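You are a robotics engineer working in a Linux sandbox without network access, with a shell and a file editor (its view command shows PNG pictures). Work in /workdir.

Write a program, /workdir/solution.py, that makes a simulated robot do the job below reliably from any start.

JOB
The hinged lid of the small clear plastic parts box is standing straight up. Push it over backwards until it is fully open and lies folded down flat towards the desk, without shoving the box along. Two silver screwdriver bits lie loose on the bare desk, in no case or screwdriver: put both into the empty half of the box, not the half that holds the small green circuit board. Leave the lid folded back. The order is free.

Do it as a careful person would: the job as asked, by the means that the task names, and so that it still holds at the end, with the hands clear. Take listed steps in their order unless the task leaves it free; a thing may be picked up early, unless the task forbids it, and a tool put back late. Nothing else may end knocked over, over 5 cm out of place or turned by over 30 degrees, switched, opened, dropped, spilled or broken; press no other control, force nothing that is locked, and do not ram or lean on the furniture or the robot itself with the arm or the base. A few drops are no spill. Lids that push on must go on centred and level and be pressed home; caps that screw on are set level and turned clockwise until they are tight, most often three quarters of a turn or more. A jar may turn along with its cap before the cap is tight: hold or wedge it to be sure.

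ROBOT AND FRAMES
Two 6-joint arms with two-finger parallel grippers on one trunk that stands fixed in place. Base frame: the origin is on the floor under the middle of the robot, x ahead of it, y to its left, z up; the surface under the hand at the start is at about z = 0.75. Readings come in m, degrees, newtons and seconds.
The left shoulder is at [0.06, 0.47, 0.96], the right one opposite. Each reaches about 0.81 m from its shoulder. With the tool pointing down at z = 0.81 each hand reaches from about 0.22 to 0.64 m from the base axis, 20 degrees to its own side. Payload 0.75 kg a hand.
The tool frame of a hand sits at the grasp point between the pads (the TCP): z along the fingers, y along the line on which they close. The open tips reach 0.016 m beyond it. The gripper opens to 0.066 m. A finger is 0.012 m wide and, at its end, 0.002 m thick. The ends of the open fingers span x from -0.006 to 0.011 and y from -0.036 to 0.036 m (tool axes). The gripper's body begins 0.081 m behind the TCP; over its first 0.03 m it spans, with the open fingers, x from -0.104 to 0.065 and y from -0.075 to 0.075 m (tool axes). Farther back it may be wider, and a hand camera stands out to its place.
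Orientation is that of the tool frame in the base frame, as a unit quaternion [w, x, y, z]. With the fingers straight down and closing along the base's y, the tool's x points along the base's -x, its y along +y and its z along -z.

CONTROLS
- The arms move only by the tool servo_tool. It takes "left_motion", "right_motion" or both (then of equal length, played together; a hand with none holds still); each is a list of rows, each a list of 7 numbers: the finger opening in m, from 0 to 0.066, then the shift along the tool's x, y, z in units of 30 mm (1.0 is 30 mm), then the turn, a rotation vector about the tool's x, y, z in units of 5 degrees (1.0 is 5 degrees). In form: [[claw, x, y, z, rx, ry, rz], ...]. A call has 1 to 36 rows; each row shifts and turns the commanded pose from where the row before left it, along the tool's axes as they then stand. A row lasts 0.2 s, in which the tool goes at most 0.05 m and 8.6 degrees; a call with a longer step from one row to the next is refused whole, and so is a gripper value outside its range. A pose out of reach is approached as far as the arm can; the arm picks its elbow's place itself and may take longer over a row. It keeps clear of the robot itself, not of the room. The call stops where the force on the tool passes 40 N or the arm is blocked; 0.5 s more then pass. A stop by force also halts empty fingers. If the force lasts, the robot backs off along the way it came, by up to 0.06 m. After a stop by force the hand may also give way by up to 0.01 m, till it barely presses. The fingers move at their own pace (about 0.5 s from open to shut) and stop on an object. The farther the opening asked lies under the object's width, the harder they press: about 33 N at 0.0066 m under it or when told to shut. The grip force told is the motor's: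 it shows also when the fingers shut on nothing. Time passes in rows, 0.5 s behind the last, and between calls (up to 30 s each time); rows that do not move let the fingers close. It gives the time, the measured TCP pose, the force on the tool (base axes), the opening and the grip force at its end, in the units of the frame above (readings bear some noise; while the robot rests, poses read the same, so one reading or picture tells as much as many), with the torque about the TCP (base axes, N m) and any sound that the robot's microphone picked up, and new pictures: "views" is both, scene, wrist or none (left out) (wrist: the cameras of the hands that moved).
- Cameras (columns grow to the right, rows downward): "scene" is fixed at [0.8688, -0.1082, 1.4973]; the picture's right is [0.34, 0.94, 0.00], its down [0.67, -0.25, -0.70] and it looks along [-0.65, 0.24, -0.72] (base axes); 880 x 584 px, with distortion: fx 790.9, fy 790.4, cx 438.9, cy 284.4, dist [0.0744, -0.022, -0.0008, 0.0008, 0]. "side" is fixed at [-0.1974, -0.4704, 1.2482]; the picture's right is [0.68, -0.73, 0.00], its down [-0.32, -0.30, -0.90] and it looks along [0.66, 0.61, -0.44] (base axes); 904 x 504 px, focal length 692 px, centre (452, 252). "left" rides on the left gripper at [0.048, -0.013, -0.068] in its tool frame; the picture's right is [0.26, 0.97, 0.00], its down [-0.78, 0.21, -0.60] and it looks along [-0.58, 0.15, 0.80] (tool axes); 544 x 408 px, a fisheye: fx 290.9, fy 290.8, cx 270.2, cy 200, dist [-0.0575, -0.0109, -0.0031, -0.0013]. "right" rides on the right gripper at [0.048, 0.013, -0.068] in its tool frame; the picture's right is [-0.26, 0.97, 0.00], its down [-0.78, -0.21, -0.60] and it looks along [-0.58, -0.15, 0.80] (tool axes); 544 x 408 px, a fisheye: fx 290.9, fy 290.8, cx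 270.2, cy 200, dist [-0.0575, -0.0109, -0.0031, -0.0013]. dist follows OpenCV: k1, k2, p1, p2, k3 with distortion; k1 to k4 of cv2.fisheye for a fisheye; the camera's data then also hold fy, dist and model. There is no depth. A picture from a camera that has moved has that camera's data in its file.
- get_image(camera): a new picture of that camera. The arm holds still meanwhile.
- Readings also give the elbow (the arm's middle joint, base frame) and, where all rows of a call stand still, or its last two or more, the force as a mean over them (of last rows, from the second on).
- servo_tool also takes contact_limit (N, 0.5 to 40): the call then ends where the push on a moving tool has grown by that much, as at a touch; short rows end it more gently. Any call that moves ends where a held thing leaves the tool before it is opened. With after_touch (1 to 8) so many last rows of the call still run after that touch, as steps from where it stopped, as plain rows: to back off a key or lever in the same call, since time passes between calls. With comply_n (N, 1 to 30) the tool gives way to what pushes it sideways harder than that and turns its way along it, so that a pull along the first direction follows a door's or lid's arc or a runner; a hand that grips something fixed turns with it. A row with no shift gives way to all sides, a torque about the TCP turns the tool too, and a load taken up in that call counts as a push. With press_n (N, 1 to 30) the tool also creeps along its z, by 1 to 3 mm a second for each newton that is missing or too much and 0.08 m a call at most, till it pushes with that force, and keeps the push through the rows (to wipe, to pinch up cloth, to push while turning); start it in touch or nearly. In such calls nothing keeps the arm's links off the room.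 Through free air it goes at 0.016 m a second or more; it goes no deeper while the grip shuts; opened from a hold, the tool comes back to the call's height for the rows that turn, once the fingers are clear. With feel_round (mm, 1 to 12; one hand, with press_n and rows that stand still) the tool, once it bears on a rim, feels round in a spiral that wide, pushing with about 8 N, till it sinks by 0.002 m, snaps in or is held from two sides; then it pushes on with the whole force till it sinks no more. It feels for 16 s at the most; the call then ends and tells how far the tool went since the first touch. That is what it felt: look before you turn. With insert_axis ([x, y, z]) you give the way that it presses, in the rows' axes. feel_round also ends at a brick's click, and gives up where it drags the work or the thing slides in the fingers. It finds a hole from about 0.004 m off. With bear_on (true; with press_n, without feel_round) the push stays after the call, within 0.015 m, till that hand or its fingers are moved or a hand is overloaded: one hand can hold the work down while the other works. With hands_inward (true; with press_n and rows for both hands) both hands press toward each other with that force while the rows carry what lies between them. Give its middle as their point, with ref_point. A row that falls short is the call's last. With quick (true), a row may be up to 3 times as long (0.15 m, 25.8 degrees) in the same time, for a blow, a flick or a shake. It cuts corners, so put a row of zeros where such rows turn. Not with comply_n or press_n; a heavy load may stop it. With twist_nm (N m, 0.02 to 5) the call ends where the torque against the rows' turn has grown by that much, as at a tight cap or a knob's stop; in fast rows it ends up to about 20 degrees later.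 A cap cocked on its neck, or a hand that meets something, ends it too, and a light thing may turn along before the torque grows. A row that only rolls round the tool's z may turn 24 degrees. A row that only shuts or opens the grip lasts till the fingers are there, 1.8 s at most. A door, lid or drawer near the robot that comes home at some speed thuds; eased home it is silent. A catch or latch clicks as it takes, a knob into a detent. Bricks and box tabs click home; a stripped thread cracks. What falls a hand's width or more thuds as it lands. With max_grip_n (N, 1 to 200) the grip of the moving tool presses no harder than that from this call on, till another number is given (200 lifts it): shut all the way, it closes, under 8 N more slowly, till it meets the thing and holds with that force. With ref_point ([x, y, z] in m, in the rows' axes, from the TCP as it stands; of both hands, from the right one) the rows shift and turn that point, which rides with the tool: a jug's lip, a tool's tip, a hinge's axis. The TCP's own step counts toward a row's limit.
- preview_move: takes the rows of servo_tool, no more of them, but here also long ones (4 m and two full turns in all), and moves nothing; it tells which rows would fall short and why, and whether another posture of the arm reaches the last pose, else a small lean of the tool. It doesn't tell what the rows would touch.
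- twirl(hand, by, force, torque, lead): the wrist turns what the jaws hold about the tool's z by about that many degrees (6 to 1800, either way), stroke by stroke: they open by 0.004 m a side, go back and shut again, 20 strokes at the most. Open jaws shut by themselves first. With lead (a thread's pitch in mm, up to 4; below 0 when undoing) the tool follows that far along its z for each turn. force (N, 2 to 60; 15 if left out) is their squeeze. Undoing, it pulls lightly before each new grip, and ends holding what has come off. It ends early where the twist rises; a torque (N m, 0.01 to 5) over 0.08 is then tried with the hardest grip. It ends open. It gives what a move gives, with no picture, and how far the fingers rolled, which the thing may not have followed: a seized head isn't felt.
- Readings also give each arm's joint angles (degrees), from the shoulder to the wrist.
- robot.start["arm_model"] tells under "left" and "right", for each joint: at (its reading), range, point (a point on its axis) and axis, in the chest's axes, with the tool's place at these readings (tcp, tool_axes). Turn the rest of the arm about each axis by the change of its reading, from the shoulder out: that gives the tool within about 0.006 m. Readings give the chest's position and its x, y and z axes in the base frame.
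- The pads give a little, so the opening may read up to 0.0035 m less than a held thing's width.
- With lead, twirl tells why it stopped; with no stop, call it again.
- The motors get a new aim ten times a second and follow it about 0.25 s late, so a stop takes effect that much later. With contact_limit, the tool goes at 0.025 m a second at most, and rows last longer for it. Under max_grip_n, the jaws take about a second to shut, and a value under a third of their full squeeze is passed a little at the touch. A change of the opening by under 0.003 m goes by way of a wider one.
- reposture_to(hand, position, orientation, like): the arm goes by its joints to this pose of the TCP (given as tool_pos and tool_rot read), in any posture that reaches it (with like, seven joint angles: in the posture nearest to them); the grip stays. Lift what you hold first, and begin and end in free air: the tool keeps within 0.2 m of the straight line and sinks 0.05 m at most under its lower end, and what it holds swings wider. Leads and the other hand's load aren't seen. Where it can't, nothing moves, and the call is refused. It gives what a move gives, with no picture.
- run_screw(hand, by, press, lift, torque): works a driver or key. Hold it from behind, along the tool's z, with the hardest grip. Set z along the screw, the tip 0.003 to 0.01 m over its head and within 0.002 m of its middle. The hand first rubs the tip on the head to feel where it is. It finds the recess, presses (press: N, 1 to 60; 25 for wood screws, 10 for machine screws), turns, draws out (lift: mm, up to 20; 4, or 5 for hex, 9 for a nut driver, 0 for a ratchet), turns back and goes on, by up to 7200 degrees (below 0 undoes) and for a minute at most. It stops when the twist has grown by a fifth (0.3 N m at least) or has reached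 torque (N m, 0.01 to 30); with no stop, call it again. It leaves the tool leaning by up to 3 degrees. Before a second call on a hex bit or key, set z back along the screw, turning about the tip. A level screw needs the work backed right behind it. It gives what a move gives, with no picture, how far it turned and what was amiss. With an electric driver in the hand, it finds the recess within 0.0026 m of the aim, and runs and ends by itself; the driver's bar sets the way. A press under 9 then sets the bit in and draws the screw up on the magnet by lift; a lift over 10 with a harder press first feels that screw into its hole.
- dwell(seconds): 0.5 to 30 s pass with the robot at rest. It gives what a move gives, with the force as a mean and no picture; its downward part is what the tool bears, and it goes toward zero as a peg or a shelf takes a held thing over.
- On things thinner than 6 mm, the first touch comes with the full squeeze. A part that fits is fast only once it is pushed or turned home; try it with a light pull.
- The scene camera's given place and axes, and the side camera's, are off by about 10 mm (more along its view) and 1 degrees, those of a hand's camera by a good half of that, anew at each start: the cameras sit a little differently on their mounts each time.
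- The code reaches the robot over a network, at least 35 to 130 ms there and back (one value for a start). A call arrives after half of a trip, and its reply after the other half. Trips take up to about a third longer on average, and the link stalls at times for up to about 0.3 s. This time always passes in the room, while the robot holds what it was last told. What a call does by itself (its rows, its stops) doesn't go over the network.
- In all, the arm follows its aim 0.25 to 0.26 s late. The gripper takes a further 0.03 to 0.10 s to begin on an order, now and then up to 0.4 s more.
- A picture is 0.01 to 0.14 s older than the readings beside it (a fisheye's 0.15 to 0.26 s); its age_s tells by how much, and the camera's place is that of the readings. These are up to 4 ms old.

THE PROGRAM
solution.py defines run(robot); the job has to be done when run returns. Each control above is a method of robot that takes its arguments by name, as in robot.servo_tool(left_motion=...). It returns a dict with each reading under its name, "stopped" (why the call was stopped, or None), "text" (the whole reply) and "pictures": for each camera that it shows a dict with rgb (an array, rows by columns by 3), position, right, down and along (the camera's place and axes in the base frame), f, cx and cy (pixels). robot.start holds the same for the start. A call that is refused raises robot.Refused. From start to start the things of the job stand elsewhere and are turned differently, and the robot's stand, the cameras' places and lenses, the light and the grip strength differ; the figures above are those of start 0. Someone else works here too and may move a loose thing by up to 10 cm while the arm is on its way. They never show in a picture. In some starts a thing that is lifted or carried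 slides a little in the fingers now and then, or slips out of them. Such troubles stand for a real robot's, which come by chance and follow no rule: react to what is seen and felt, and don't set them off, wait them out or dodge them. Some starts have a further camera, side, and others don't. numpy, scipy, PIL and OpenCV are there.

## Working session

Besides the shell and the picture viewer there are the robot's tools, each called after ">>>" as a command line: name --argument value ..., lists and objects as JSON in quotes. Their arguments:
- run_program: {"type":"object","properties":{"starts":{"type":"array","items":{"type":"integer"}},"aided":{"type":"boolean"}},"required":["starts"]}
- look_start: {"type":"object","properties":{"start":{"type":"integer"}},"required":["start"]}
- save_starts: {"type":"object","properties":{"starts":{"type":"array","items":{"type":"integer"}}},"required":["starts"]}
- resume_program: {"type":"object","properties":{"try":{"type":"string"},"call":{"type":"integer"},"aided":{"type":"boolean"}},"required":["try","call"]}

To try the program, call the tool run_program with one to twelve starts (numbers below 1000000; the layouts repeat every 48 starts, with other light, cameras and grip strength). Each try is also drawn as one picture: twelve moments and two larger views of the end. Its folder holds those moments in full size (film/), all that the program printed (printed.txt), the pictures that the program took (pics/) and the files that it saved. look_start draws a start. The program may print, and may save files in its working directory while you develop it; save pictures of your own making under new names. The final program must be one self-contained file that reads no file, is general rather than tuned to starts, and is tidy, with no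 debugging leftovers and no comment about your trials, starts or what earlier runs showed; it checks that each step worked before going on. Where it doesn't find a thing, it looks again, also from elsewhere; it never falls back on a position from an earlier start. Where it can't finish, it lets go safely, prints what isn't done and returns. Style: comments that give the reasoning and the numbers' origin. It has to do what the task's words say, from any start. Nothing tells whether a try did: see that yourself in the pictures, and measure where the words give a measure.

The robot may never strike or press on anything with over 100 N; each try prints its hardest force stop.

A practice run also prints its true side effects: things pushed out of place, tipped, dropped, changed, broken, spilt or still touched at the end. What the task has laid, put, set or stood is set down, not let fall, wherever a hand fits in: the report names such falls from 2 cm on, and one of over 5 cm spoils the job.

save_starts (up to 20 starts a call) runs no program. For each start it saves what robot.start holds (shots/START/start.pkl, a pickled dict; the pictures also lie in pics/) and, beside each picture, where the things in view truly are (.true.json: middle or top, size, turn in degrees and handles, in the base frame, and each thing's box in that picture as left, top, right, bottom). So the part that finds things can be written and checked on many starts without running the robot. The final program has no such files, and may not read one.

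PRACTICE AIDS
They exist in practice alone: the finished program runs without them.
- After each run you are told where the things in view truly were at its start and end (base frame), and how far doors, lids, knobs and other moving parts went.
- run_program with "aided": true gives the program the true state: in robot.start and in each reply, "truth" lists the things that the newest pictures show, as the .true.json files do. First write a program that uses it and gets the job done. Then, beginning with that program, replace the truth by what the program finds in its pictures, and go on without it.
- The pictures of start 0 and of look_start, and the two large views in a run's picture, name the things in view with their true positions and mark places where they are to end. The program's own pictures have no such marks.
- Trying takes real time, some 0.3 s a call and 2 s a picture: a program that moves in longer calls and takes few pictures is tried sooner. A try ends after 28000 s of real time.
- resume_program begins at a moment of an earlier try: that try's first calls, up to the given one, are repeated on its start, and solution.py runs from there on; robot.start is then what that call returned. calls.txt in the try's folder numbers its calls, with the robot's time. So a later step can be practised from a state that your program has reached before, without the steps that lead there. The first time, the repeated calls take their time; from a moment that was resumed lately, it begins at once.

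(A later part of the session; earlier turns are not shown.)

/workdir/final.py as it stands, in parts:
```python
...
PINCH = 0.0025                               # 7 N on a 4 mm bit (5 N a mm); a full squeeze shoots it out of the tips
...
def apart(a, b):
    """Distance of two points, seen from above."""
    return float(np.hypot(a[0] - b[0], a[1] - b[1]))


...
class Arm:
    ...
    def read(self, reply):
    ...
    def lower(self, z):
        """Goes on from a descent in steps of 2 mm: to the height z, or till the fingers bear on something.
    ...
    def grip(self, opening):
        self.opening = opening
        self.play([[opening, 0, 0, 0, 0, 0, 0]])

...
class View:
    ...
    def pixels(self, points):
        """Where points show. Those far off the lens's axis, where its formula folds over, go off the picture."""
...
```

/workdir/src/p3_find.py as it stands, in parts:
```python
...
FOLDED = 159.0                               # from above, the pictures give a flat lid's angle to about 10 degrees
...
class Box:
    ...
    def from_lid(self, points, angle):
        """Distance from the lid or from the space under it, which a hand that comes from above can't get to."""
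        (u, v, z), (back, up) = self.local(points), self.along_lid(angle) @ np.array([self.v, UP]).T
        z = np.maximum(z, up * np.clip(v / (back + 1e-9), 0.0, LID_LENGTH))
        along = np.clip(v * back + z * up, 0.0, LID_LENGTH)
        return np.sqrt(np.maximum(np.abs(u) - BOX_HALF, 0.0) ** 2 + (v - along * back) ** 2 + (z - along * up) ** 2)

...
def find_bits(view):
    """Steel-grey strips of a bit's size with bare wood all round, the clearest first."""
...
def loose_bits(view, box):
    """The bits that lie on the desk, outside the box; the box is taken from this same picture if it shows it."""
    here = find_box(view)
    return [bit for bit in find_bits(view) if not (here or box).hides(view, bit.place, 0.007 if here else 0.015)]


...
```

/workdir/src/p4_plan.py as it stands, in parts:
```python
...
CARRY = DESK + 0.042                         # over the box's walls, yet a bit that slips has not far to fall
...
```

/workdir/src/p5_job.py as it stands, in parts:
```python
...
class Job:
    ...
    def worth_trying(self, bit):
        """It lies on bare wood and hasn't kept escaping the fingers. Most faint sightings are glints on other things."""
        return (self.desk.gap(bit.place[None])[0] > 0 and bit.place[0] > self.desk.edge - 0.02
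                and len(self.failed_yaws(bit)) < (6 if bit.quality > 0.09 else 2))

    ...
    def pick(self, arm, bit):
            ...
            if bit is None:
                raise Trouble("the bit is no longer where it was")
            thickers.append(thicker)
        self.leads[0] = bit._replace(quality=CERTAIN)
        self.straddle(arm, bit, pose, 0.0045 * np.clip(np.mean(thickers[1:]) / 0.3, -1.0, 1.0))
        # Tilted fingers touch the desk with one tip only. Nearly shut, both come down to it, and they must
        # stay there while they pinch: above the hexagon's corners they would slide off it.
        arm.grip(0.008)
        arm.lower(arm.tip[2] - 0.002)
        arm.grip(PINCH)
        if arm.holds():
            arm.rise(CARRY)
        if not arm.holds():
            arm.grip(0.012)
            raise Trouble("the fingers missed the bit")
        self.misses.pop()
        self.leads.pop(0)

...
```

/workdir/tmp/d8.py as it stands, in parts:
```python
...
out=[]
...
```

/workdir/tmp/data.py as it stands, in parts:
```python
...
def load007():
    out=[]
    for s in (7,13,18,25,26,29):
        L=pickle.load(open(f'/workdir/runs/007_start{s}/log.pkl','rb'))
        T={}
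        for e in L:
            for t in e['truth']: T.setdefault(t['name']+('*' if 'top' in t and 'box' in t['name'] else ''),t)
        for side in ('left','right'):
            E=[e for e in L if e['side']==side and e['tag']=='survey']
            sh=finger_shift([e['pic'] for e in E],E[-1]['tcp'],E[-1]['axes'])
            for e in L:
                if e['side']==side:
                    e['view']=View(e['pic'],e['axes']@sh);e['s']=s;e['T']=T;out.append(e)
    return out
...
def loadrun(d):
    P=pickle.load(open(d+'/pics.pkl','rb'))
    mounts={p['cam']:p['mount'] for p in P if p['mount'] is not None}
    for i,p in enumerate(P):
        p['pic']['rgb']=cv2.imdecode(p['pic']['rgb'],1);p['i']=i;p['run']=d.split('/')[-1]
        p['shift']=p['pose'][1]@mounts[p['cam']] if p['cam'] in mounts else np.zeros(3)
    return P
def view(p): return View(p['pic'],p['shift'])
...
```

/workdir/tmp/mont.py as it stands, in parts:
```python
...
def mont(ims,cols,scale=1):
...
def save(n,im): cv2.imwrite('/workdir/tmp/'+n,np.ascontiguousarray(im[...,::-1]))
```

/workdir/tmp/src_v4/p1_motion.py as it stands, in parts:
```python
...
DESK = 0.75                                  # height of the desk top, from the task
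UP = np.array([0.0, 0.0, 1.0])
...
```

>>> run_program --starts '[322,323,327,329,330]' --aided true

```text
start 322: the program ran to its end; ended at 244 s after 164 calls; force stops 0; side effects: none; picture: runs/023_start322/film.png
truly, at the start (base frame, m): clear parts box lid middle [0.437, 0.002, 0.811], turned to 94.8 degrees (shut 0.0, open 170.0); 1.8 mm flat bit middle [0.399, -0.177, 0.752], turned -60.0 degrees; clear parts box top [0.475, -0.032, 0.752], turned 13.0 degrees; 1.8 mm cross bit middle [0.606, 0.254, 0.752], turned 174.0 degrees; rear right second propeller blade middle [0.363, 0.214, 0.8], turned to -0.0 degrees (shut 0.0, open 360.0); spare motor board middle [0.416, -0.044, 0.755], turned 103.0 degrees; clear parts box middle [0.446, -0.038, 0.761], turned 13.0 degrees; rear right first propeller blade middle [0.389, 0.248, 0.8], turned to 0.0 degrees (shut 0.0, open 360.0); rear right motor middle [0.362, 0.247, 0.794], turned to 0.0 degrees (shut 0.0, open 360.0); soldering station middle [0.435, -0.3, 0.796], turned 90.0 degrees; rear right drone arm middle [0.373, 0.269, 0.785], turned to 0.0 degrees (shut 0.0, open 100.0); front right second propeller blade middle [0.496, 0.232, 0.821], turned to -0.0 degrees (shut 0.0, open 360.0); battery door middle [0.391, 0.207, 0.76], turned to -0.0 degrees (shut 75.0, open 0.0); front right motor middle [0.488, 0.262, 0.815], turned to 0.0 degrees (shut 0.0, open 360.0); pry tool middle [0.461, 0.162, 0.771], turned -90.0 degrees; tool roll pocket flap middle [0.427, 0.091, 0.758], turned to -0.0 degrees (shut 150.0, open 0.0)
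truly, at the end (base frame, m): clear parts box lid middle [0.43, 0.037, 0.78], turned to 169.7 degrees (shut 0.0, open 170.0); 1.8 mm flat bit middle [0.477, -0.02, 0.754], turned 3.0 degrees; clear parts box top [0.476, -0.031, 0.752], turned 12.0 degrees; 1.8 mm cross bit middle [0.497, -0.039, 0.754], turned 12.0 degrees; chipped propeller blade middle [0.333, 0.398, 0.8], turned to -0.0 degrees (shut 0.0, open 360.0); rear left first propeller blade middle [0.353, 0.402, 0.799], turned to 0.0 degrees (shut 0.0, open 360.0); rear left motor middle [0.342, 0.427, 0.793], turned to 0.0 degrees (shut 0.0, open 360.0); rear left drone arm middle [0.357, 0.409, 0.784], turned to 0.0 degrees (shut 0.0, open 100.0); front left second propeller blade middle [0.459, 0.409, 0.821], turned to 0.0 degrees (shut 0.0, open 360.0); 6 mm nut driver bit middle [0.35, 0.357, 0.767], turned -89.0 degrees; 5.5 mm nut driver bit middle [0.351, 0.348, 0.767], turned -89.0 degrees; 5 mm nut driver bit middle [0.351, 0.366, 0.767], turned -89.0 degrees; front left first propeller blade middle [0.46, 0.419, 0.819], turned to 0.0 degrees (shut 0.0, open 360.0); 4.8 mm nut driver bit middle [0.352, 0.375, 0.767], turned -89.0 degrees; 4.5 mm nut driver bit middle [0.35, 0.34, 0.767], turned -89.0 degrees; 3.5 mm nut driver bit middle [0.35, 0.331, 0.767], turned -89.0 degrees
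truly, parts that move: clear parts box lid turns from 0 (shut) to 170 (open) degrees: 94.8 at the start, 94.8 to 169.7 on the way, 169.7 at the end; rear right second propeller blade turns from 0 (shut) to 360 (open) degrees: -0 at the start, -0 to -0 on the way, -0 at the end; rear right first propeller blade turns from 0 (shut) to 360 (open) degrees: 0 at the start, 0 to 0 on the way, 0 at the end; rear right motor turns from 0 (shut) to 360 (open) degrees: 0 at the start, 0 to 0 on the way, 0 at the end; rear right drone arm turns from 0 (shut) to 100 (open) degrees: 0 at the start, 0 to 0 on the way, 0 at the end; front right second propeller blade turns from 0 (shut) to 360 (open) degrees: -0 at the start, -0 to -0 on the way, -0 at the end; battery door turns from 75 (shut) to 0 (open) degrees: -0 at the start, -0 to -0 on the way, -0 at the end; front right motor turns from 0 (shut) to 360 (open) degrees: 0 at the start, 0 to 0 on the way, 0 at the end
Setback: the right arm stopped: INJECTED slip.
Not done: of the two bits, 1 went into the box and 2 show there.

start 323: the program ran to its end; ended at 359 s after 266 calls; force stops 0; side effects: none; picture: runs/023_start323/film.png
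truly, at the start (base frame, m): clear parts box lid middle [0.485, -0.049, 0.811], turned to 94.8 degrees (shut 0.0, open 170.0); 1.8 mm flat bit middle [0.399, -0.177, 0.752], turned -60.0 degrees; clear parts box top [0.44, -0.072, 0.752], turned -100.0 degrees; 1.8 mm cross bit middle [0.606, 0.254, 0.752], turned 174.0 degrees; soldering station middle [0.435, -0.3, 0.796], turned 90.0 degrees; temperature dial middle [0.503, -0.28, 0.775], turned to -0.0 degrees (shut -60.0, open 60.0); rear right second propeller blade middle [0.363, 0.214, 0.8], turned to -0.0 degrees (shut 0.0, open 360.0); soldering station power button middle [0.495, -0.331, 0.783], slid to -0.0 (shut 0.0, open 0.002); clear parts box middle [0.445, -0.043, 0.761], turned -100.0 degrees; screw of the rear right second propeller blade middle [0.366, 0.24, 0.801], turned -90.0 degrees; screw of the rear right first propeller blade middle [0.361, 0.248, 0.801], turned -90.0 degrees; rear right motor middle [0.362, 0.247, 0.794], turned to 0.0 degrees (shut 0.0, open 360.0); rear right first propeller blade middle [0.389, 0.248, 0.8], turned to 0.0 degrees (shut 0.0, open 360.0); spare motor board middle [0.451, -0.012, 0.755], turned -9.0 degrees; tool roll pocket flap middle [0.427, 0.091, 0.758], turned to -0.0 degrees (shut 150.0, open 0.0); battery door middle [0.391, 0.207, 0.76], turned to -0.0 degrees (shut 75.0, open 0.0)
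truly, at the end (base frame, m): clear parts box lid middle [0.52, -0.055, 0.78], turned to 170.0 degrees (shut 0.0, open 170.0); 1.8 mm flat bit middle [0.431, -0.075, 0.754], turned -98.0 degrees; clear parts box top [0.44, -0.072, 0.752], turned -99.0 degrees; 1.8 mm cross bit middle [0.504, 0.031, 0.752], turned -87.0 degrees; chipped propeller blade middle [0.333, 0.398, 0.8], turned to -0.0 degrees (shut 0.0, open 360.0); rear left first propeller blade middle [0.352, 0.402, 0.799], turned to 0.0 degrees (shut 0.0, open 360.0); rear left motor middle [0.342, 0.427, 0.793], turned to 0.0 degrees (shut 0.0, open 360.0); rear left drone arm middle [0.357, 0.409, 0.784], turned to 0.0 degrees (shut 0.0, open 100.0); front left second propeller blade middle [0.459, 0.41, 0.821], turned to 0.0 degrees (shut 0.0, open 360.0); 6 mm nut driver bit middle [0.35, 0.357, 0.767], turned -89.0 degrees; 5.5 mm nut driver bit middle [0.351, 0.348, 0.767], turned -89.0 degrees; front left first propeller blade middle [0.46, 0.419, 0.819], turned to 0.0 degrees (shut 0.0, open 360.0); 5 mm nut driver bit middle [0.351, 0.366, 0.767], turned -89.0 degrees; screw of the rear right first propeller blade middle [0.361, 0.248, 0.801], turned -90.0 degrees; 4.8 mm nut driver bit middle [0.352, 0.375, 0.767], turned -89.0 degrees; 4.5 mm nut driver bit middle [0.35, 0.34, 0.767], turned -89.0 degrees
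truly, parts that move: clear parts box lid turns from 0 (shut) to 170 (open) degrees: 94.8 at the start, 94.8 to 170 on the way, 170 at the end; temperature dial turns from -60 (shut) to 60 (open) degrees: -0 at the start, -0 to -0 on the way, -0 at the end; rear right second propeller blade turns from 0 (shut) to 360 (open) degrees: -0 at the start, -0 to -0 on the way, -0 at the end; soldering station power button slides from 0 (shut) to 2 (open) mm: -0 at the start, -0 to -0 on the way, -0 at the end; rear right motor turns from 0 (shut) to 360 (open) degrees: 0 at the start, 0 to 0 on the way, 0 at the end; rear right first propeller blade turns from 0 (shut) to 360 (open) degrees: 0 at the start, 0 to 0 on the way, 0 at the end; tool roll pocket flap turns from 150 (shut) to 0 (open) degrees: -0 at the start, -0 to -0 on the way, -0 at the end; battery door turns from 75 (shut) to 0 (open) degrees: -0 at the start, -0 to -0 on the way, -0 at the end
Setback: the box is not in sight.
Setback: the left arm stopped: INJECTED slip.
Setback: the hand doesn't fit over the bit.
Not done: of the two bits, 1 went into the box and 1 show there.

start 327: the program ran to its end; ended at 388 s after 259 calls; force stops 0; side effects: none; picture: runs/023_start327/film.png
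truly, at the start (base frame, m): clear parts box lid middle [0.434, -0.06, 0.811], turned to 94.8 degrees (shut 0.0, open 170.0); 1.8 mm flat bit middle [0.349, -0.177, 0.752], turned -60.0 degrees; clear parts box top [0.467, -0.021, 0.752], turned 105.0 degrees; 1.8 mm cross bit middle [0.556, 0.254, 0.752], turned 174.0 degrees; soldering station middle [0.385, -0.3, 0.796], turned 90.0 degrees; rear right second propeller blade middle [0.313, 0.214, 0.8], turned to -0.0 degrees (shut 0.0, open 360.0); rear right motor middle [0.312, 0.247, 0.794], turned to 0.0 degrees (shut 0.0, open 360.0); rear right first propeller blade middle [0.339, 0.248, 0.8], turned to 0.0 degrees (shut 0.0, open 360.0); temperature dial middle [0.453, -0.28, 0.775], turned to -0.0 degrees (shut -60.0, open 60.0); rear right drone arm middle [0.323, 0.269, 0.785], turned to 0.0 degrees (shut 0.0, open 100.0); spare motor board middle [0.481, -0.08, 0.755], turned -165.0 degrees; front right second propeller blade middle [0.446, 0.232, 0.821], turned to -0.0 degrees (shut 0.0, open 360.0); tool roll pocket flap middle [0.377, 0.091, 0.758], turned to -0.0 degrees (shut 150.0, open 0.0); soldering station power button middle [0.445, -0.331, 0.783], slid to -0.0 (shut 0.0, open 0.002); battery door middle [0.341, 0.207, 0.76], turned to -0.0 degrees (shut 75.0, open 0.0); clear parts box middle [0.474, -0.05, 0.761], turned 105.0 degrees
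truly, at the end (base frame, m): clear parts box lid middle [0.4, -0.067, 0.78], turned to 170.0 degrees (shut 0.0, open 170.0); 1.8 mm flat bit middle [0.442, -0.009, 0.754], turned -75.0 degrees; clear parts box top [0.466, -0.019, 0.752], turned 105.0 degrees; 1.8 mm cross bit middle [0.45, -0.185, 0.752], turned 108.0 degrees; front left second propeller blade middle [0.409, 0.41, 0.821], turned to 0.0 degrees (shut 0.0, open 360.0); front left first propeller blade middle [0.41, 0.419, 0.819], turned to 0.0 degrees (shut 0.0, open 360.0); rear left first propeller blade middle [0.302, 0.402, 0.799], turned to 0.0 degrees (shut 0.0, open 360.0); chipped propeller blade middle [0.283, 0.398, 0.8], turned to -0.0 degrees (shut 0.0, open 360.0); camera drone middle [0.387, 0.345, 0.789], turned -87.0 degrees; front left motor middle [0.421, 0.438, 0.814], turned to -0.0 degrees (shut 0.0, open 360.0); rear left motor middle [0.292, 0.427, 0.793], turned to 0.0 degrees (shut 0.0, open 360.0); soldering station middle [0.385, -0.3, 0.796], turned 90.0 degrees; rear left drone arm middle [0.307, 0.409, 0.784], turned to 0.0 degrees (shut 0.0, open 100.0); front left drone arm middle [0.417, 0.424, 0.8], turned to 0.0 degrees (shut 0.0, open 100.0); screw of the front right first propeller blade middle [0.438, 0.265, 0.822], turned -90.0 degrees; rear right first propeller blade middle [0.339, 0.248, 0.8], turned to 0.0 degrees (shut 0.0, open 360.0)
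truly, parts that move: clear parts box lid turns from 0 (shut) to 170 (open) degrees: 94.8 at the start, 94.8 to 170 on the way, 170 at the end; rear right second propeller blade turns from 0 (shut) to 360 (open) degrees: -0 at the start, -0 to -0 on the way, -0 at the end; rear right motor turns from 0 (shut) to 360 (open) degrees: 0 at the start, 0 to 0 on the way, 0 at the end; rear right first propeller blade turns from 0 (shut) to 360 (open) degrees: 0 at the start, 0 to 0 on the way, 0 at the end; temperature dial turns from -60 (shut) to 60 (open) degrees: -0 at the start, -0 to -0 on the way, -0 at the end; rear right drone arm turns from 0 (shut) to 100 (open) degrees: 0 at the start, 0 to 0 on the way, 0 at the end; front right second propeller blade turns from 0 (shut) to 360 (open) degrees: -0 at the start, -0 to -0 on the way, -0 at the end; tool roll pocket flap turns from 150 (shut) to 0 (open) degrees: -0 at the start, -0 to -0 on the way, -0 at the end
Setback: the bit is no longer where it was.
Not done: of the two bits, 1 went into the box and 1 show there.

start 329: the program ran to its end; ended at 228 s after 146 calls; force stops 0; side effects: none; picture: runs/023_start329/film.png
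truly, at the start (base frame, m): clear parts box lid middle [0.365, 0.08, 0.811], turned to 94.9 degrees (shut 0.0, open 170.0); 1.8 mm flat bit middle [0.299, -0.127, 0.752], turned -60.0 degrees; clear parts box top [0.393, 0.037, 0.752], turned -2.0 degrees; 1.8 mm cross bit middle [0.506, 0.304, 0.752], turned 174.0 degrees; front right second propeller blade middle [0.396, 0.282, 0.821], turned to -0.0 degrees (shut 0.0, open 360.0); front right motor middle [0.388, 0.312, 0.815], turned to 0.0 degrees (shut 0.0, open 360.0); front right first propeller blade middle [0.413, 0.32, 0.821], turned to -0.0 degrees (shut 0.0, open 360.0); rear right first propeller blade middle [0.289, 0.298, 0.8], turned to 0.0 degrees (shut 0.0, open 360.0); rear right second propeller blade middle [0.263, 0.264, 0.8], turned to -0.0 degrees (shut 0.0, open 360.0); front right drone arm middle [0.382, 0.326, 0.801], turned to 0.0 degrees (shut 0.0, open 100.0); rear right motor middle [0.262, 0.297, 0.794], turned to 0.0 degrees (shut 0.0, open 360.0); soldering station middle [0.335, -0.25, 0.796], turned 90.0 degrees; rear right drone arm middle [0.273, 0.319, 0.785], turned to 0.0 degrees (shut 0.0, open 100.0); clear parts box middle [0.363, 0.038, 0.761], turned -2.0 degrees; temperature dial middle [0.403, -0.23, 0.775], turned to -0.0 degrees (shut -60.0, open 60.0); spare motor board middle [0.333, 0.041, 0.755], turned 88.0 degrees
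truly, at the end (base frame, m): clear parts box lid middle [0.368, 0.113, 0.78], turned to 170.0 degrees (shut 0.0, open 170.0); 1.8 mm flat bit middle [0.399, 0.053, 0.754], turned 2.0 degrees; clear parts box top [0.396, 0.037, 0.752], turned -2.0 degrees; 1.8 mm cross bit middle [0.389, 0.038, 0.754], turned 179.0 degrees; soldering station plug middle [0.372, -0.46, 0.835], turned 180.0 degrees; front right motor middle [0.388, 0.312, 0.815], turned to 0.0 degrees (shut 0.0, open 360.0); front right first propeller blade middle [0.413, 0.32, 0.821], turned to -0.0 degrees (shut 0.0, open 360.0); front left second propeller blade middle [0.359, 0.46, 0.821], turned to 0.0 degrees (shut 0.0, open 360.0); front right second propeller blade middle [0.396, 0.282, 0.821], turned to -0.0 degrees (shut 0.0, open 360.0); front right drone arm middle [0.382, 0.326, 0.801], turned to -0.0 degrees (shut 0.0, open 100.0); front left first propeller blade middle [0.36, 0.469, 0.819], turned to 0.0 degrees (shut 0.0, open 360.0); rear right first propeller blade middle [0.289, 0.298, 0.8], turned to 0.0 degrees (shut 0.0, open 360.0); camera drone middle [0.337, 0.395, 0.789], turned -87.0 degrees; drone camera middle [0.401, 0.404, 0.791], turned to 0.0 degrees (shut 0.0, open -85.0); front left motor middle [0.371, 0.488, 0.814], turned to -0.0 degrees (shut 0.0, open 360.0); rear right drone arm middle [0.273, 0.319, 0.785], turned to -0.0 degrees (shut 0.0, open 100.0)
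truly, parts that move: clear parts box lid turns from 0 (shut) to 170 (open) degrees: 94.9 at the start, 94.9 to 170 on the way, 170 at the end; front right second propeller blade turns from 0 (shut) to 360 (open) degrees: -0 at the start, -0 to -0 on the way, -0 at the end; front right motor turns from 0 (shut) to 360 (open) degrees: 0 at the start, 0 to 0 on the way, 0 at the end; front right first propeller blade turns from 0 (shut) to 360 (open) degrees: -0 at the start, -0 to -0 on the way, -0 at the end; rear right first propeller blade turns from 0 (shut) to 360 (open) degrees: 0 at the start, 0 to 0 on the way, 0 at the end; rear right second propeller blade turns from 0 (shut) to 360 (open) degrees: -0 at the start, -0 to -0 on the way, -0 at the end; front right drone arm turns from 0 (shut) to 100 (open) degrees: 0 at the start, 0 to 0 on the way, -0 at the end; rear right motor turns from 0 (shut) to 360 (open) degrees: 0 at the start, 0 to 0 on the way, 0 at the end
Setback: the bit is no longer where it was.
Setback: the right arm stopped: INJECTED slip.
Done: the lid lies flat and both bits are in the box.

start 330: the program ran to its end; ended at 224 s after 160 calls; force stops 0; side effects: none; picture: runs/023_start330/film.png
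truly, at the start (base frame, m): clear parts box lid middle [0.424, 0.061, 0.811], turned to 95.0 degrees (shut 0.0, open 170.0); 1.8 mm flat bit middle [0.349, -0.127, 0.752], turned -60.0 degrees; clear parts box top [0.438, 0.012, 0.752], turned -20.0 degrees; 1.8 mm cross bit middle [0.556, 0.304, 0.752], turned 174.0 degrees; rear right second propeller blade middle [0.313, 0.264, 0.8], turned to -0.0 degrees (shut 0.0, open 360.0); rear right first propeller blade middle [0.339, 0.298, 0.8], turned to 0.0 degrees (shut 0.0, open 360.0); rear right motor middle [0.312, 0.297, 0.794], turned to 0.0 degrees (shut 0.0, open 360.0); front right second propeller blade middle [0.446, 0.282, 0.821], turned to -0.0 degrees (shut 0.0, open 360.0); tool roll pocket flap middle [0.377, 0.141, 0.758], turned to -0.0 degrees (shut 150.0, open 0.0); pry tool middle [0.411, 0.212, 0.771], turned -90.0 degrees; battery door middle [0.341, 0.257, 0.76], turned to -0.0 degrees (shut 75.0, open 0.0); front right motor middle [0.438, 0.312, 0.815], turned to 0.0 degrees (shut 0.0, open 360.0); rear right drone arm middle [0.323, 0.319, 0.785], turned to 0.0 degrees (shut 0.0, open 100.0); front right first propeller blade middle [0.463, 0.32, 0.821], turned to -0.0 degrees (shut 0.0, open 360.0); drone top cover middle [0.411, 0.263, 0.766], turned 97.0 degrees; front right drone arm middle [0.432, 0.326, 0.801], turned to 0.0 degrees (shut 0.0, open 100.0)
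truly, at the end (base frame, m): clear parts box lid middle [0.433, 0.094, 0.78], turned to 170.0 degrees (shut 0.0, open 170.0); 1.8 mm flat bit middle [0.443, 0.027, 0.754], turned -10.0 degrees; clear parts box top [0.436, 0.012, 0.752], turned -20.0 degrees; 1.8 mm cross bit middle [0.451, 0.013, 0.754], turned 166.0 degrees; rear right first propeller blade middle [0.339, 0.298, 0.8], turned to 0.0 degrees (shut 0.0, open 360.0); soldering station plug middle [0.422, -0.46, 0.835], turned 180.0 degrees; rear right motor middle [0.312, 0.297, 0.794], turned to 0.0 degrees (shut 0.0, open 360.0); rear right drone arm middle [0.323, 0.319, 0.785], turned to -0.0 degrees (shut 0.0, open 100.0); front right motor middle [0.438, 0.312, 0.815], turned to 0.0 degrees (shut 0.0, open 360.0); front left second propeller blade middle [0.409, 0.46, 0.821], turned to 0.0 degrees (shut 0.0, open 360.0); camera drone middle [0.387, 0.395, 0.789], turned -87.0 degrees; rear right second propeller blade middle [0.313, 0.264, 0.8], turned to -0.0 degrees (shut 0.0, open 360.0); rear left first propeller blade middle [0.302, 0.452, 0.799], turned to 0.0 degrees (shut 0.0, open 360.0); chipped propeller blade middle [0.283, 0.449, 0.8], turned to -0.0 degrees (shut 0.0, open 360.0); front right drone arm middle [0.432, 0.326, 0.801], turned to -0.0 degrees (shut 0.0, open 100.0); front right first propeller blade middle [0.463, 0.32, 0.821], turned to 0.0 degrees (shut 0.0, open 360.0)
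truly, parts that move: clear parts box lid turns from 0 (shut) to 170 (open) degrees: 95 at the start, 95 to 170 on the way, 170 at the end; rear right second propeller blade turns from 0 (shut) to 360 (open) degrees: -0 at the start, -0 to -0 on the way, -0 at the end; rear right first propeller blade turns from 0 (shut) to 360 (open) degrees: 0 at the start, 0 to 0 on the way, 0 at the end; rear right motor turns from 0 (shut) to 360 (open) degrees: 0 at the start, 0 to 0 on the way, 0 at the end; front right second propeller blade turns from 0 (shut) to 360 (open) degrees: -0 at the start, -0 to -0 on the way, -0 at the end; tool roll pocket flap turns from 150 (shut) to 0 (open) degrees: -0 at the start, -0 to -0 on the way, -0 at the end; battery door turns from 75 (shut) to 0 (open) degrees: -0 at the start, -0 to -0 on the way, -0 at the end; front right motor turns from 0 (shut) to 360 (open) degrees: 0 at the start, 0 to 0 on the way, 0 at the end
Setback: the right arm stopped: INJECTED slip.
Done: the lid lies flat and both bits are in the box.
```

```bash
cd /workdir/runs && for r in 322 323 327; do echo == $r; grep -E "INJECT|plan_stopover|<inspect|<survey|> pick|!|> fetch|> set_down|tip_lid|raise_lid|fold_lid|<inside" 023_start$r/dev.txt | cut -c1-170| sed "s/\['\[.*//" ; done; grep -A22 "INJECT box" 023_start323/dev.txt | cut -c1-150
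```

```text
== 322
  43.5  <survey Box([0.4440 -0.0127] 9) [Bit([0.5438 0.2745] ax98 q0.16), Bit([0.3963 -0.1854] ax-156 q0.16), Bit([0.6078 0.2572] ax88 q0.10), Bit([0.5400 0.3128] ax161 q
  51.2   <inspect Box([0.4426 -0.0041] 9) lid 91.39579718297185 tilt [-0.6  0.2]
  65.4   <inspect Box([0.4402 -0.0086] 9) lid 94.11994395062511 tilt [-1.1  1.5]
  65.4   > fold_lid  right
  83.2   <inspect Box([0.4418 -0.0049] 9) lid 170.0 tilt [-0.6  0.4]
  83.2  > fetch  Bit([0.5438 0.2745] ax98 q0.16)
  91.3  > fetch  Bit([0.3963 -0.1854] ax-156 q0.16)
  97.5   > pick  right Bit([0.4052 -0.1814] ax-154 q0.18)
 121.7    > set_down  right Pose([0.4848 -0.0373 0.7560] yaw99 lean[7. 5.] c0.4)
 126.6     INJECT slip
 126.6    ! set_down Trouble('the right arm stopped: INJECTED slip')
 126.6  INJECT lead
 126.6  > fetch  Bit([0.5087 -0.1241] ax0 q1.00)
 132.7  > fetch  Bit([0.5259 -0.2514] ax114 q0.11)
 135.3  > fetch  Bit([0.6078 0.2572] ax88 q0.10)
 142.0   > pick  left Bit([0.6083 0.2584] ax86 q0.15)
 175.1    > set_down  left Pose([0.4911 -0.0378 0.7560] yaw-77 lean[ 24. -15.] c52.2)
 189.9    <inside [0.050, 0.035]
 189.9  > fetch  Bit([0.5400 0.3128] ax161 q0.03)
 238.6  <survey Box([0.4431 -0.0102] 8) [] 
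== 323
  41.4  <survey Box([0.4773 -0.0566] -99) [Bit([0.3918 -0.1814] ax-149 q0.18), Bit([0.6097 0.2542] ax83 q0.18)] 
  41.4  INJECT box
  46.0    ! box_from_afar Trouble('the box is not in sight')
  89.5  <survey Box([0.4766 -0.0587] -99) [Bit([0.3918 -0.1814] ax-149 q0.18), Bit([0.6097 0.2542] ax83 q0.18)] 
  95.2   <inspect Box([0.4852 -0.0549] -99) lid 92.27532457780339 tilt [-1.7 -2.6]
 108.6   <inspect Box([0.4812 -0.0573] -99) lid 93.51541617487926 tilt [-1.2 -1.3]
 108.6   > fold_lid  right
 128.5   <inspect Box([0.4846 -0.0566] -99) lid 170.0 tilt [-1.8 -2.2]
 128.5  > fetch  Bit([0.3918 -0.1814] ax-149 q0.18)
 131.6   > pick  right Bit([0.4020 -0.1807] ax-150 q0.18)
 152.8    > set_down  right Pose([0.4371 -0.0857 0.7560] yaw-9 lean[-1. -4.] c0.1)
 168.9    <inside [0.034]
 168.9  > fetch  Bit([0.6097 0.2542] ax83 q0.18)
 178.4   > pick  left Bit([0.6089 0.2553] ax82 q0.18)
 210.6     INJECT slip
 210.6    ! carry Trouble('the left arm stopped: INJECTED slip')
 210.6  > fetch  Bit([0.5337 -0.0221] ax0 q1.00)
 221.8   > pick  right Bit([0.4988 -0.0091] ax-99 q0.16)
 221.8   ! pick Trouble("the hand doesn't fit over the bit")
 264.1  <survey Box([0.4818 -0.0567] -99) [Bit([0.6851 0.1286] ax88 q0.16), Bit([0.5500 -0.1268] ax72 q0.02)] 
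 264.1  > fetch  Bit([0.6851 0.1286] ax88 q0.16)
 264.1  > fetch  Bit([0.5500 -0.1268] ax72 q0.02)
 310.3  <survey Box([0.4854 -0.0552] -98) [] 
 354.0  <survey Box([0.4806 -0.0517] -103) [] 
== 327
  41.4  <survey Box([0.4345 -0.0686] 105) [Bit([0.5499 0.2519] ax91 q0.19), Bit([0.3519 -0.1858] ax-151 q0.17), Bit([0.5148 0.2788] ax101 q0.12)] 
  52.0   <inspect Box([0.4378 -0.0637] 105) lid 92.80843695520731 tilt [-0.2 -2.1]
  66.4   <inspect Box([0.4389 -0.0609] 105) lid 93.7674194817368 tilt [ 0.2 -3.3]
  66.4   > fold_lid  right
  88.2   <inspect Box([0.4390 -0.0642] 105) lid 170.0 tilt [-0.4 -2.3]
  88.2  INJECT lead
  88.2  > fetch  Bit([0.6399 0.2919] ax91 q0.19)
  99.7  > fetch  Bit([0.3519 -0.1858] ax-151 q0.17)
 106.1   > pick  right Bit([0.3541 -0.1796] ax-150 q0.18)
 131.6    > set_down  right Pose([0.4582 -0.0188 0.7560] yaw-165 lean[ 1. 13.] c0.8)
 148.4    <inside [0.041]
 148.4  > fetch  Bit([0.5148 0.2788] ax101 q0.12)
 161.1  > fetch  Bit([0.5514 0.2562] ax93 q0.16)
 162.6   > pick  left Bit([0.5498 0.2522] ax92 q0.18)
 185.4  INJECT box
 185.4    < plan_stopover Pose([0.3800 -0.0700 0.7530] yaw-129 lean[ 12. -10.] c2.0)
 193.9    > set_down  left Pose([0.3800 -0.0700 0.7530] yaw-129 lean[ 12. -10.] c2.0)
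 203.4  > fetch  Bit([0.3800 -0.0700] ax231 q1.00)
 215.7  > fetch  Bit([0.5721 0.3438] ax101 q0.12)
 263.8  <survey Box([0.4270 -0.0648] 105) [] 
 307.3  <survey Box([0.4285 -0.0641] 105) [Bit([0.5755 0.3446] ax101 q0.03), Bit([0.6462 0.4161] ax178 q0.03)] 
 307.3  > fetch  Bit([0.5755 0.3446] ax101 q0.03)
 315.1  > fetch  Bit([0.6462 0.4161] ax178 q0.03)
 316.9   > pick  left Bit([0.6169 0.4063] ax102 q0.08)
 325.0   ! pick Trouble('the bit is no longer where it was')
 325.0  > fetch  Bit([0.6169 0.4063] ax102 q0.08)
 373.8  <survey Box([0.4288 -0.0640] 105) [Bit([0.4651 0.2719] ax104 q0.10)] 
 373.8  > fetch  Bit([0.4651 0.2719] ax104 q0.10)
 381.3  > fetch  Bit([0.5724 0.3170] ax105 q0.14)
 383.4  > fetch  Bit([0.5659 0.3521] ax102 q0.02)
  41.4  INJECT box
  41.4  > open_lid 
  41.4   > inspect  right
  46.0    . r [0.5163 -0.0477 0.8843] w0.0659 g0 [-17.0, -14.2, -1.3]  
  46.0    pic 16 lid 94.8 [0.482, -0.049, 0.773] -100.0 f [0.399, -0.177, 0.752] c [0.606, 0.254, 0.752]
  46.0    > box_from_afar 
  46.0     pic 17 lid 94.8 [0.482, -0.049, 0.773] -100.0 f [0.399, -0.177, 0.752] c [0.606, 0.254, 0.752]
  46.0    ! box_from_afar Trouble('the box is not in sight')
  46.0  > survey 
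  89.5  <survey Box([0.4766 -0.0587] -99) [Bit([0.3918 -0.1814] ax-149 q0.18), Bit([0.6097 0.2542] ax83 q0.18)] ['[-0.0069 0.0003 -0.0010]', '[0.0043 
  89.5  > open_lid 
  89.5   > inspect  right
  93.6    . r [0.4401 -0.0581 0.8877] w0.0659 g0 [-21.9, -22.1, -4.9]  
  93.6    pic 34 lid 94.8 [0.482, -0.049, 0.773] -100.0 f [0.399, -0.177, 0.752] c [0.606, 0.254, 0.752]
  95.2    . r [0.4393 -0.0591 0.9544] w0.0659 g0 [17.2, 17.3, 1.6]  
  95.2    pic 35 lid 94.8 [0.482, -0.049, 0.773] -100.0 f [0.399, -0.177, 0.752] c [0.606, 0.254, 0.752]
  95.2   <inspect Box([0.4852 -0.0549] -99) lid 92.27532457780339 tilt [-1.7 -2.6]
  95.2   > bit_behind_lid  right
  99.5    . r [0.5107 -0.1229 0.8829] w0.0659 g0 [-22.7, -16.6, -1.5]  
  99.5    pic 36 lid 94.8 [0.482, -0.049, 0.773] -100.0 f [0.399, -0.177, 0.752] c [0.606, 0.254, 0.752]
  99.5    > bits_near   [0.5296 -0.0623 0.7500] 0.120
  99.5    < bits_near []
 101.1    . r [0.5091 -0.0792 0.8859] w0.0659 g0 [-21.6, -19.2, -2.4]  
```

```bash
cd /workdir/tmp && cat d8.py; grep -A14 "INJECT slip" ../runs/023_start323/dev.txt | cut -c1-150; cat > z3.py <<'EOF'
from data import *
from p3_find import *
ims=[]
for r,t0 in (('023_start323',215),('023_start327',204)):
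    P=loadrun('/workdir/runs/'+r);out=[]
    for i,p in enumerate(P):
        if p['t']<t0 or p['cam']=='scene': continue
        b=np.array(P[-1]['T']['1.8 mm cross bit']['centre']);v=view(p)
        px=v.pixels(b);d=np.linalg.norm(b-v.place)
        if 30<px[0]<510 and 30<px[1]<230 and d<0.3:
            f=[x for x in find_bits(v) if apart(x.place,b)<0.03]
            print(r,i,p['cam'],round(d,2),px.round(),[round(x.quality,2) for x in f])
            c=cv2.getRectSubPix(p['pic']['rgb'],(110,110),tuple(map(float,px)));c=cv2.resize(c,None,fx=2,fy=2,interpolation=cv2.INTER_CUBIC);cv2.putText(c,str(i),(5,20),0,0.7,(255,255,0),2);out.append(c)
    ims+=(out+[out[0]*0]*7)[:7]
save('a.png',mont(ims,7,1))
EOF
python z3.py
```

```text
from data import *
from p4_plan import *
import sys
out=[]
for a in sys.argv[1:]:
  r,ids=a.split(':');P=loadrun('/workdir/runs/'+r)
  for i in map(int,ids.split(',')):
    p=P[i];v=view(p);f=np.array(p['T']['1.8 mm flat bit']['centre'])
    pts=grid(f,(0.045,0.045),0.001,BIT_Z);L=v.sample(pts);e=grey_excess(L)
    print(r,i,[(b.place[:2].round(3),round(b.quality,2)) for b in find_bits(v) if apart(b.place,f)<0.04],e.max().round(2))
    im=np.hstack([v.sample(pts,v.rgb),np.repeat(np.clip(e[...,None]*900+60,0,255),3,2),np.repeat(L[...,2:3]*255,3,2)]).astype(np.uint8)
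    out.append(cv2.resize(im,None,fx=2,fy=2,interpolation=0))
save('a.png',mont(out,3,1))
 210.6     INJECT slip
 210.6    ! carry Trouble('the left arm stopped: INJECTED slip')
 210.6  > fetch  Bit([0.5337 -0.0221] ax0 q1.00)
 213.2   . l [0.5351 -0.0234 0.9098] w0.0022 g0 [15.1, -15.4, -3.8]  
 217.8   . l [0.3290 0.3605 0.9776] w0.0660 g0 [12.0, -6.7, 1.5]  
 221.8   . r [0.5086 -0.0497 0.8851] w0.0658 g0 [-23.5, -22.7, -3.6]  
 221.8   pic 55 lid 170.0 [0.482, -0.049, 0.773] -99.0 f [0.431, -0.075, 0.754] c [0.504, 0.031, 0.752]
 221.8   > bits_near   [0.5337 -0.0221 0.7520] 0.130
 221.8   < bits_near []
 221.8   > pick  right Bit([0.4988 -0.0091] ax-99 q0.16)
 221.8    < plan_grasp None
 221.8   ! pick Trouble("the hand doesn't fit over the bit")
 221.8  > survey 
 264.1  <survey Box([0.4818 -0.0567] -99) [Bit([0.6851 0.1286] ax88 q0.16), Bit([0.5500 -0.1268] ax72 q0.02)] ['[-0.0069 0.0003 -0.0010]', '[0.0043 0.
 264.1  > fetch  Bit([0.6851 0.1286] ax88 q0.16)
023_start323 55 right 0.24 [344.  83.] []
023_start323 62 left 0.28 [120.  94.] []
023_start323 70 right 0.29 [456.  64.] []
023_start323 72 right 0.29 [438. 111.] []
023_start323 78 left 0.25 [210.  82.] []
023_start323 86 right 0.26 [390.  83.] []
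023_start323 95 left 0.27 [309. 180.] []
023_start323 102 right 0.25 [328.  56.] []
023_start323 103 right 0.29 [288. 200.] []
023_start327 39 right 0.27 [111.  89.] []
023_start327 50 right 0.27 [292. 153.] []
023_start327 51 right 0.25 [344.  51.] []
023_start327 55 right 0.29 [99. 85.] []
023_start327 66 right 0.26 [405.  36.] []
023_start327 69 right 0.27 [ 42. 105.] []
023_start327 70 right 0.27 [156. 136.] []
023_start327 71 right 0.29 [269. 192.] []
023_start327 86 right 0.28 [380. 154.] []
023_start327 87 right 0.25 [363.  38.] []
023_start327 90 right 0.27 [132.  97.] []
```

View /workdir/tmp/a.png

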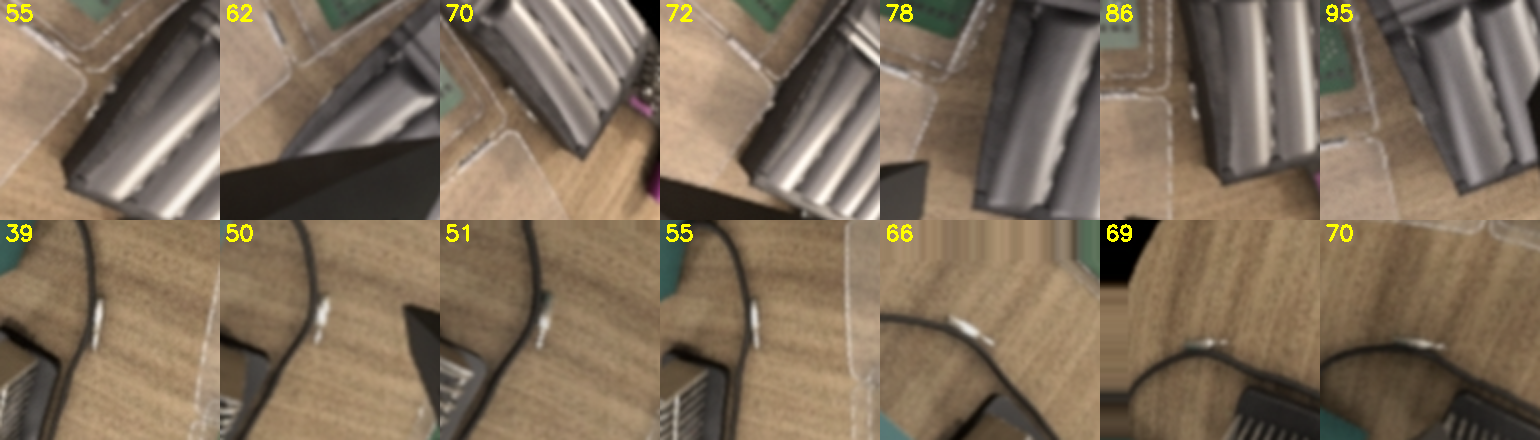

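```bash
cd /workdir/tmp && cat > z4.py <<'EOF'
import glob,re,sys,numpy as np
rows=[]
def rd(l):
    k=re.search(r'\. \w \[(.*?)\] w(\S+) g(\S+) \[(.*?)\]',l)
    return k and (float(k.group(1).split()[2]),float(k.group(2)),float(k.group(3)),np.array(k.group(4).split(','),float))
for r in sorted(sum((glob.glob('/workdir/runs/'+a) for a in sys.argv[1:]),[])):
    L=open(r+'/dev.txt').read().split('\n')
    for i,l in enumerate(L):
        a=rd(l)
        if a and 0.007<a[1]<0.0092 and '> lower' in L[i+1] and a[0]<0.762:
            j=i+2;s=[]
            while rd(L[j]) and rd(L[j])[1]>0.0068 and len(s)<5: s.append(rd(L[j]));j+=1
            if not s: continue
            ok=not any('!' in x for x in L[j:j+4])
            rows.append((a[3][2],len(s),(a[0]-s[-1][0])*1e3,s[-1][3][2],np.linalg.norm(s[-1][3]),ok))
R=np.array(rows,float)
for lo,hi in ((-20,4),(4,6),(6,8),(8,10),(10,12),(12,15),(15,40)):
    m=R[(R[:,0]>=lo)&(R[:,0]<hi)]
    if len(m): print(lo,hi,len(m),'steps %.1f sank mean %.2f max %.2f endFz %.1f max %.1f |F| max %.0f ok %d'%(m[:,1].mean(),m[:,2].mean(),m[:,2].max(),m[:,3].mean(),m[:,3].max(),m[:,4].max(),m[:,5].sum()))
EOF
python z4.py '017*' '018*' '019*' '02*'
```

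```text
4 6 8 steps 2.2 sank mean 0.25 max 0.80 endFz 10.2 max 12.1 |F| max 32 ok 7
6 8 35 steps 1.7 sank mean 0.10 max 0.60 endFz 11.2 max 16.9 |F| max 30 ok 34
8 10 41 steps 1.7 sank mean 0.10 max 0.40 endFz 13.0 max 16.4 |F| max 27 ok 37
10 12 27 steps 1.7 sank mean 0.06 max 0.20 endFz 15.7 max 19.8 |F| max 24 ok 26
12 15 11 steps 2.1 sank mean -0.02 max 0.10 endFz 17.9 max 20.4 |F| max 27 ok 10
15 40 4 steps 1.5 sank mean -0.13 max 0.00 endFz 21.8 max 22.2 |F| max 28 ok 1
```

```bash
cd /workdir && python - <<'EOF'
def sub(f,a,b):
    s=open(f).read(); assert s.count(a)==1,(f,a,s.count(a)); open(f,'w').write(s.replace(a,b))
sub('src/p5_job.py','''        arm.lower(arm.tip[2] - 0.002)
        arm.grip(PINCH)
''','''        if arm.force[2] < 10.0:              # more than the joints' friction: they bear on the desk as it is
            arm.lower(arm.tip[2] - 0.002)
        arm.grip(PINCH)
''')
EOF
echo '{}' > src/faults.json; python build.py; python - <<'EOF'
import ast,re,collections,tokenize,io
s=open('/workdir/solution.py').read();t=ast.parse(s)
print(len(s.split('\n')),'lines; longest',max(map(len,s.split('\n'))),'over120:',[i+1 for i,l in enumerate(s.split('\n')) if len(l)>120])
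names=collections.Counter(n.id for n in ast.walk(t) if isinstance(n,ast.Name) and isinstance(n.ctx,ast.Load))
attrs=collections.Counter(n.attr for n in ast.walk(t) if isinstance(n,ast.Attribute) and isinstance(n.ctx,ast.Load))
for n in ast.walk(t):
    if isinstance(n,(ast.FunctionDef,ast.ClassDef)) and not names[n.name] and not attrs[n.name]: print('unused def',n.name)
    if isinstance(n,ast.Name) and isinstance(n.ctx,ast.Store) and not names[n.id] and not attrs[n.id]: print('unused name',n.id,n.lineno)
    if isinstance(n,ast.Attribute) and isinstance(n.ctx,ast.Store) and not attrs[n.attr]: print('unused attr',n.attr,n.lineno)
    if isinstance(n,(ast.Import,ast.ImportFrom)):
        for a in n.names:
            if not names[(a.asname or a.name)]: print('unused import',a.name)
for f in ast.walk(t):
    if isinstance(f,ast.FunctionDef):
        loads={n.id for n in ast.walk(f) if isinstance(n,ast.Name) and isinstance(n.ctx,ast.Load)}
        for n in ast.walk(f):
            if isinstance(n,ast.Name) and isinstance(n.ctx,ast.Store) and n.id not in loads and n.id!='_': print('unused local',f.name,n.id)
        for a in f.args.args:
            if a.arg not in loads and a.arg!='self': print('unused arg',f.name,a.arg)
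for i,l in enumerate(s.split('\n')):
    if re.search(r'\b(trial|tries|try|runs?|layout|debug|truth|aided|open\(|pickle|practice|earlier)\b',l): print(i+1,l.strip()[:130])
EOF
```

```text
1248 lines; longest 127 over120: [490, 711, 815, 825, 957, 963, 1243]
unused def run
unused def __init__
unused def __init__
unused def __init__
unused def __init__
unused def __init__
unused name _ 583
unused name _ 807
unused attr width 102
unused name _ 119
unused name _ 477
unused name _ 477
unused name _ 562
unused name _ 899
unused name _ 1234
unused name _ 374
unused name _ 453
unused name _ 511
unused name _ 511
unused name _ 555
unused name _ 555
unused name _ 724
unused name _ 988
unused name _ 988
unused name _ 593
unused name _ 593
unused name _ 1098
unused name _ 219
unused name _ 219
unused name _ 934
unused name _ 873
unused name _ 873
470 """Whether the line of sight to a point on the desk runs through the box, whose hinges look like bits."""
578 # The box's edges show as grey lines too, but they run on for 35 mm and more.
1186 try:
1221 try:
1246 def run(robot):
```

```bash
cd /workdir && for n in 490 711 815 825 957 963 1243; do sed -n "${n}p" solution.py; done; grep -n "width" src/p1_motion.py src/dev.py | head
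```

```text
            ends = [board[-15:, 8:-8].mean(), board[8:-8, -15:].mean(), board[:15, 8:-8].mean(), board[8:-8, :15].mean()]
        gaps = np.minimum(self.gaps[::2, ::2], box.from_lid(points + (CARRY + 0.02 - DESK) * UP, lid) + 0.05 * (lid >= FOLDED))
                   for lean, pitch, roll in leans(yaw, range(-40, 41, 4), range(-40, 41, 4)) if np.hypot(pitch, roll) < 43]
PUSH_RADIUS = 0.058                          # far out on the lid, where least force is needed, yet well short of its edge
        """It lies on bare wood and hasn't kept escaping the fingers. Most faint sightings are glints on other things."""
        return [bit for bit in loose_bits(view, self.box) if apart(bit.place, point) < radius and self.worth_trying(bit)]
        print("Not done: " + "; ".join(undone) + "." if undone else "Done: the lid lies flat and both bits are in the box.")
src/p1_motion.py:89:        self.width = reply[self.side + "_gripper_width"]
src/dev.py:50:        if stack and stack[-1]!='survey' or rep['stopped']: log('.',side[0],fmt(tip),'w%.4f g%.0f'%(rep[side+'_gripper_width'],rep[side+'_grasp_force']),rep[side+'_force'],rep['stopped'] or '',rep.get('sound') or '')
```

```bash
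cd /workdir && python - <<'EOF'
def sub(f,a,b):
    s=open(f).read(); assert s.count(a)==1,(f,a,s.count(a)); open(f,'w').write(s.replace(a,b))
sub('src/p1_motion.py','''        self.width = reply[self.side + "_gripper_width"]
''','')
sub('src/p3_find.py','''ends = [board[-15:, 8:-8].mean(), board[8:-8, -15:].mean(), board[:15, 8:-8].mean(), board[8:-8, :15].mean()]''',
 '''ends = [end.mean() for end in (board[-15:, 8:-8], board[8:-8, -15:], board[:15, 8:-8], board[8:-8, :15])]''')
sub('src/p4_plan.py','''        gaps = np.minimum(self.gaps[::2, ::2], box.from_lid(points + (CARRY + 0.02 - DESK) * UP, lid) + 0.05 * (lid >= FOLDED))
''','''        from_lid = box.from_lid(points + (CARRY + 0.02 - DESK) * UP, lid) + 0.05 * (lid >= FOLDED)
        gaps = np.minimum(self.gaps[::2, ::2], from_lid)
''')
sub('src/p4_plan.py','''range(-40, 41, 4), range(-40, 41, 4)) if np.hypot(pitch, roll) < 43]''','''range(-40, 41, 4), range(-40, 41, 4))
                   if np.hypot(pitch, roll) < 43]''')
sub('src/p5_job.py','''# far out on the lid, where least force is needed, yet well short of its edge''','''# far out on the lid, where least force is needed, yet short of its edge''')
sub('src/p5_job.py','''"""It lies on bare wood and hasn't kept escaping the fingers. Most faint sightings are glints on other things."""''','''"""It lies on bare wood and hasn't kept escaping the fingers. Most faint sightings are mere glints."""''')
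sub('src/p5_job.py','''        return [bit for bit in loose_bits(view, self.box) if apart(bit.place, point) < radius and self.worth_trying(bit)]''','''        bits = loose_bits(view, self.box)
        return [bit for bit in bits if apart(bit.place, point) < radius and self.worth_trying(bit)]''')
sub('src/p5_job.py','''        print("Not done: " + "; ".join(undone) + "." if undone else "Done: the lid lies flat and both bits are in the box.")''','''        print(f"Not done: {'; '.join(undone)}." if undone else "Done: the lid lies flat and both bits are in the box.")''')
EOF
python build.py && awk 'length>120{print FILENAME": "NR}' solution.py; python -c "import solution; print(solution.run)"; cp -r src tmp/src_v5; cp solution.py tmp/solution_v5.py; python build.py dev
```

```text
<function run at 0x7f2619ac14e0>
```

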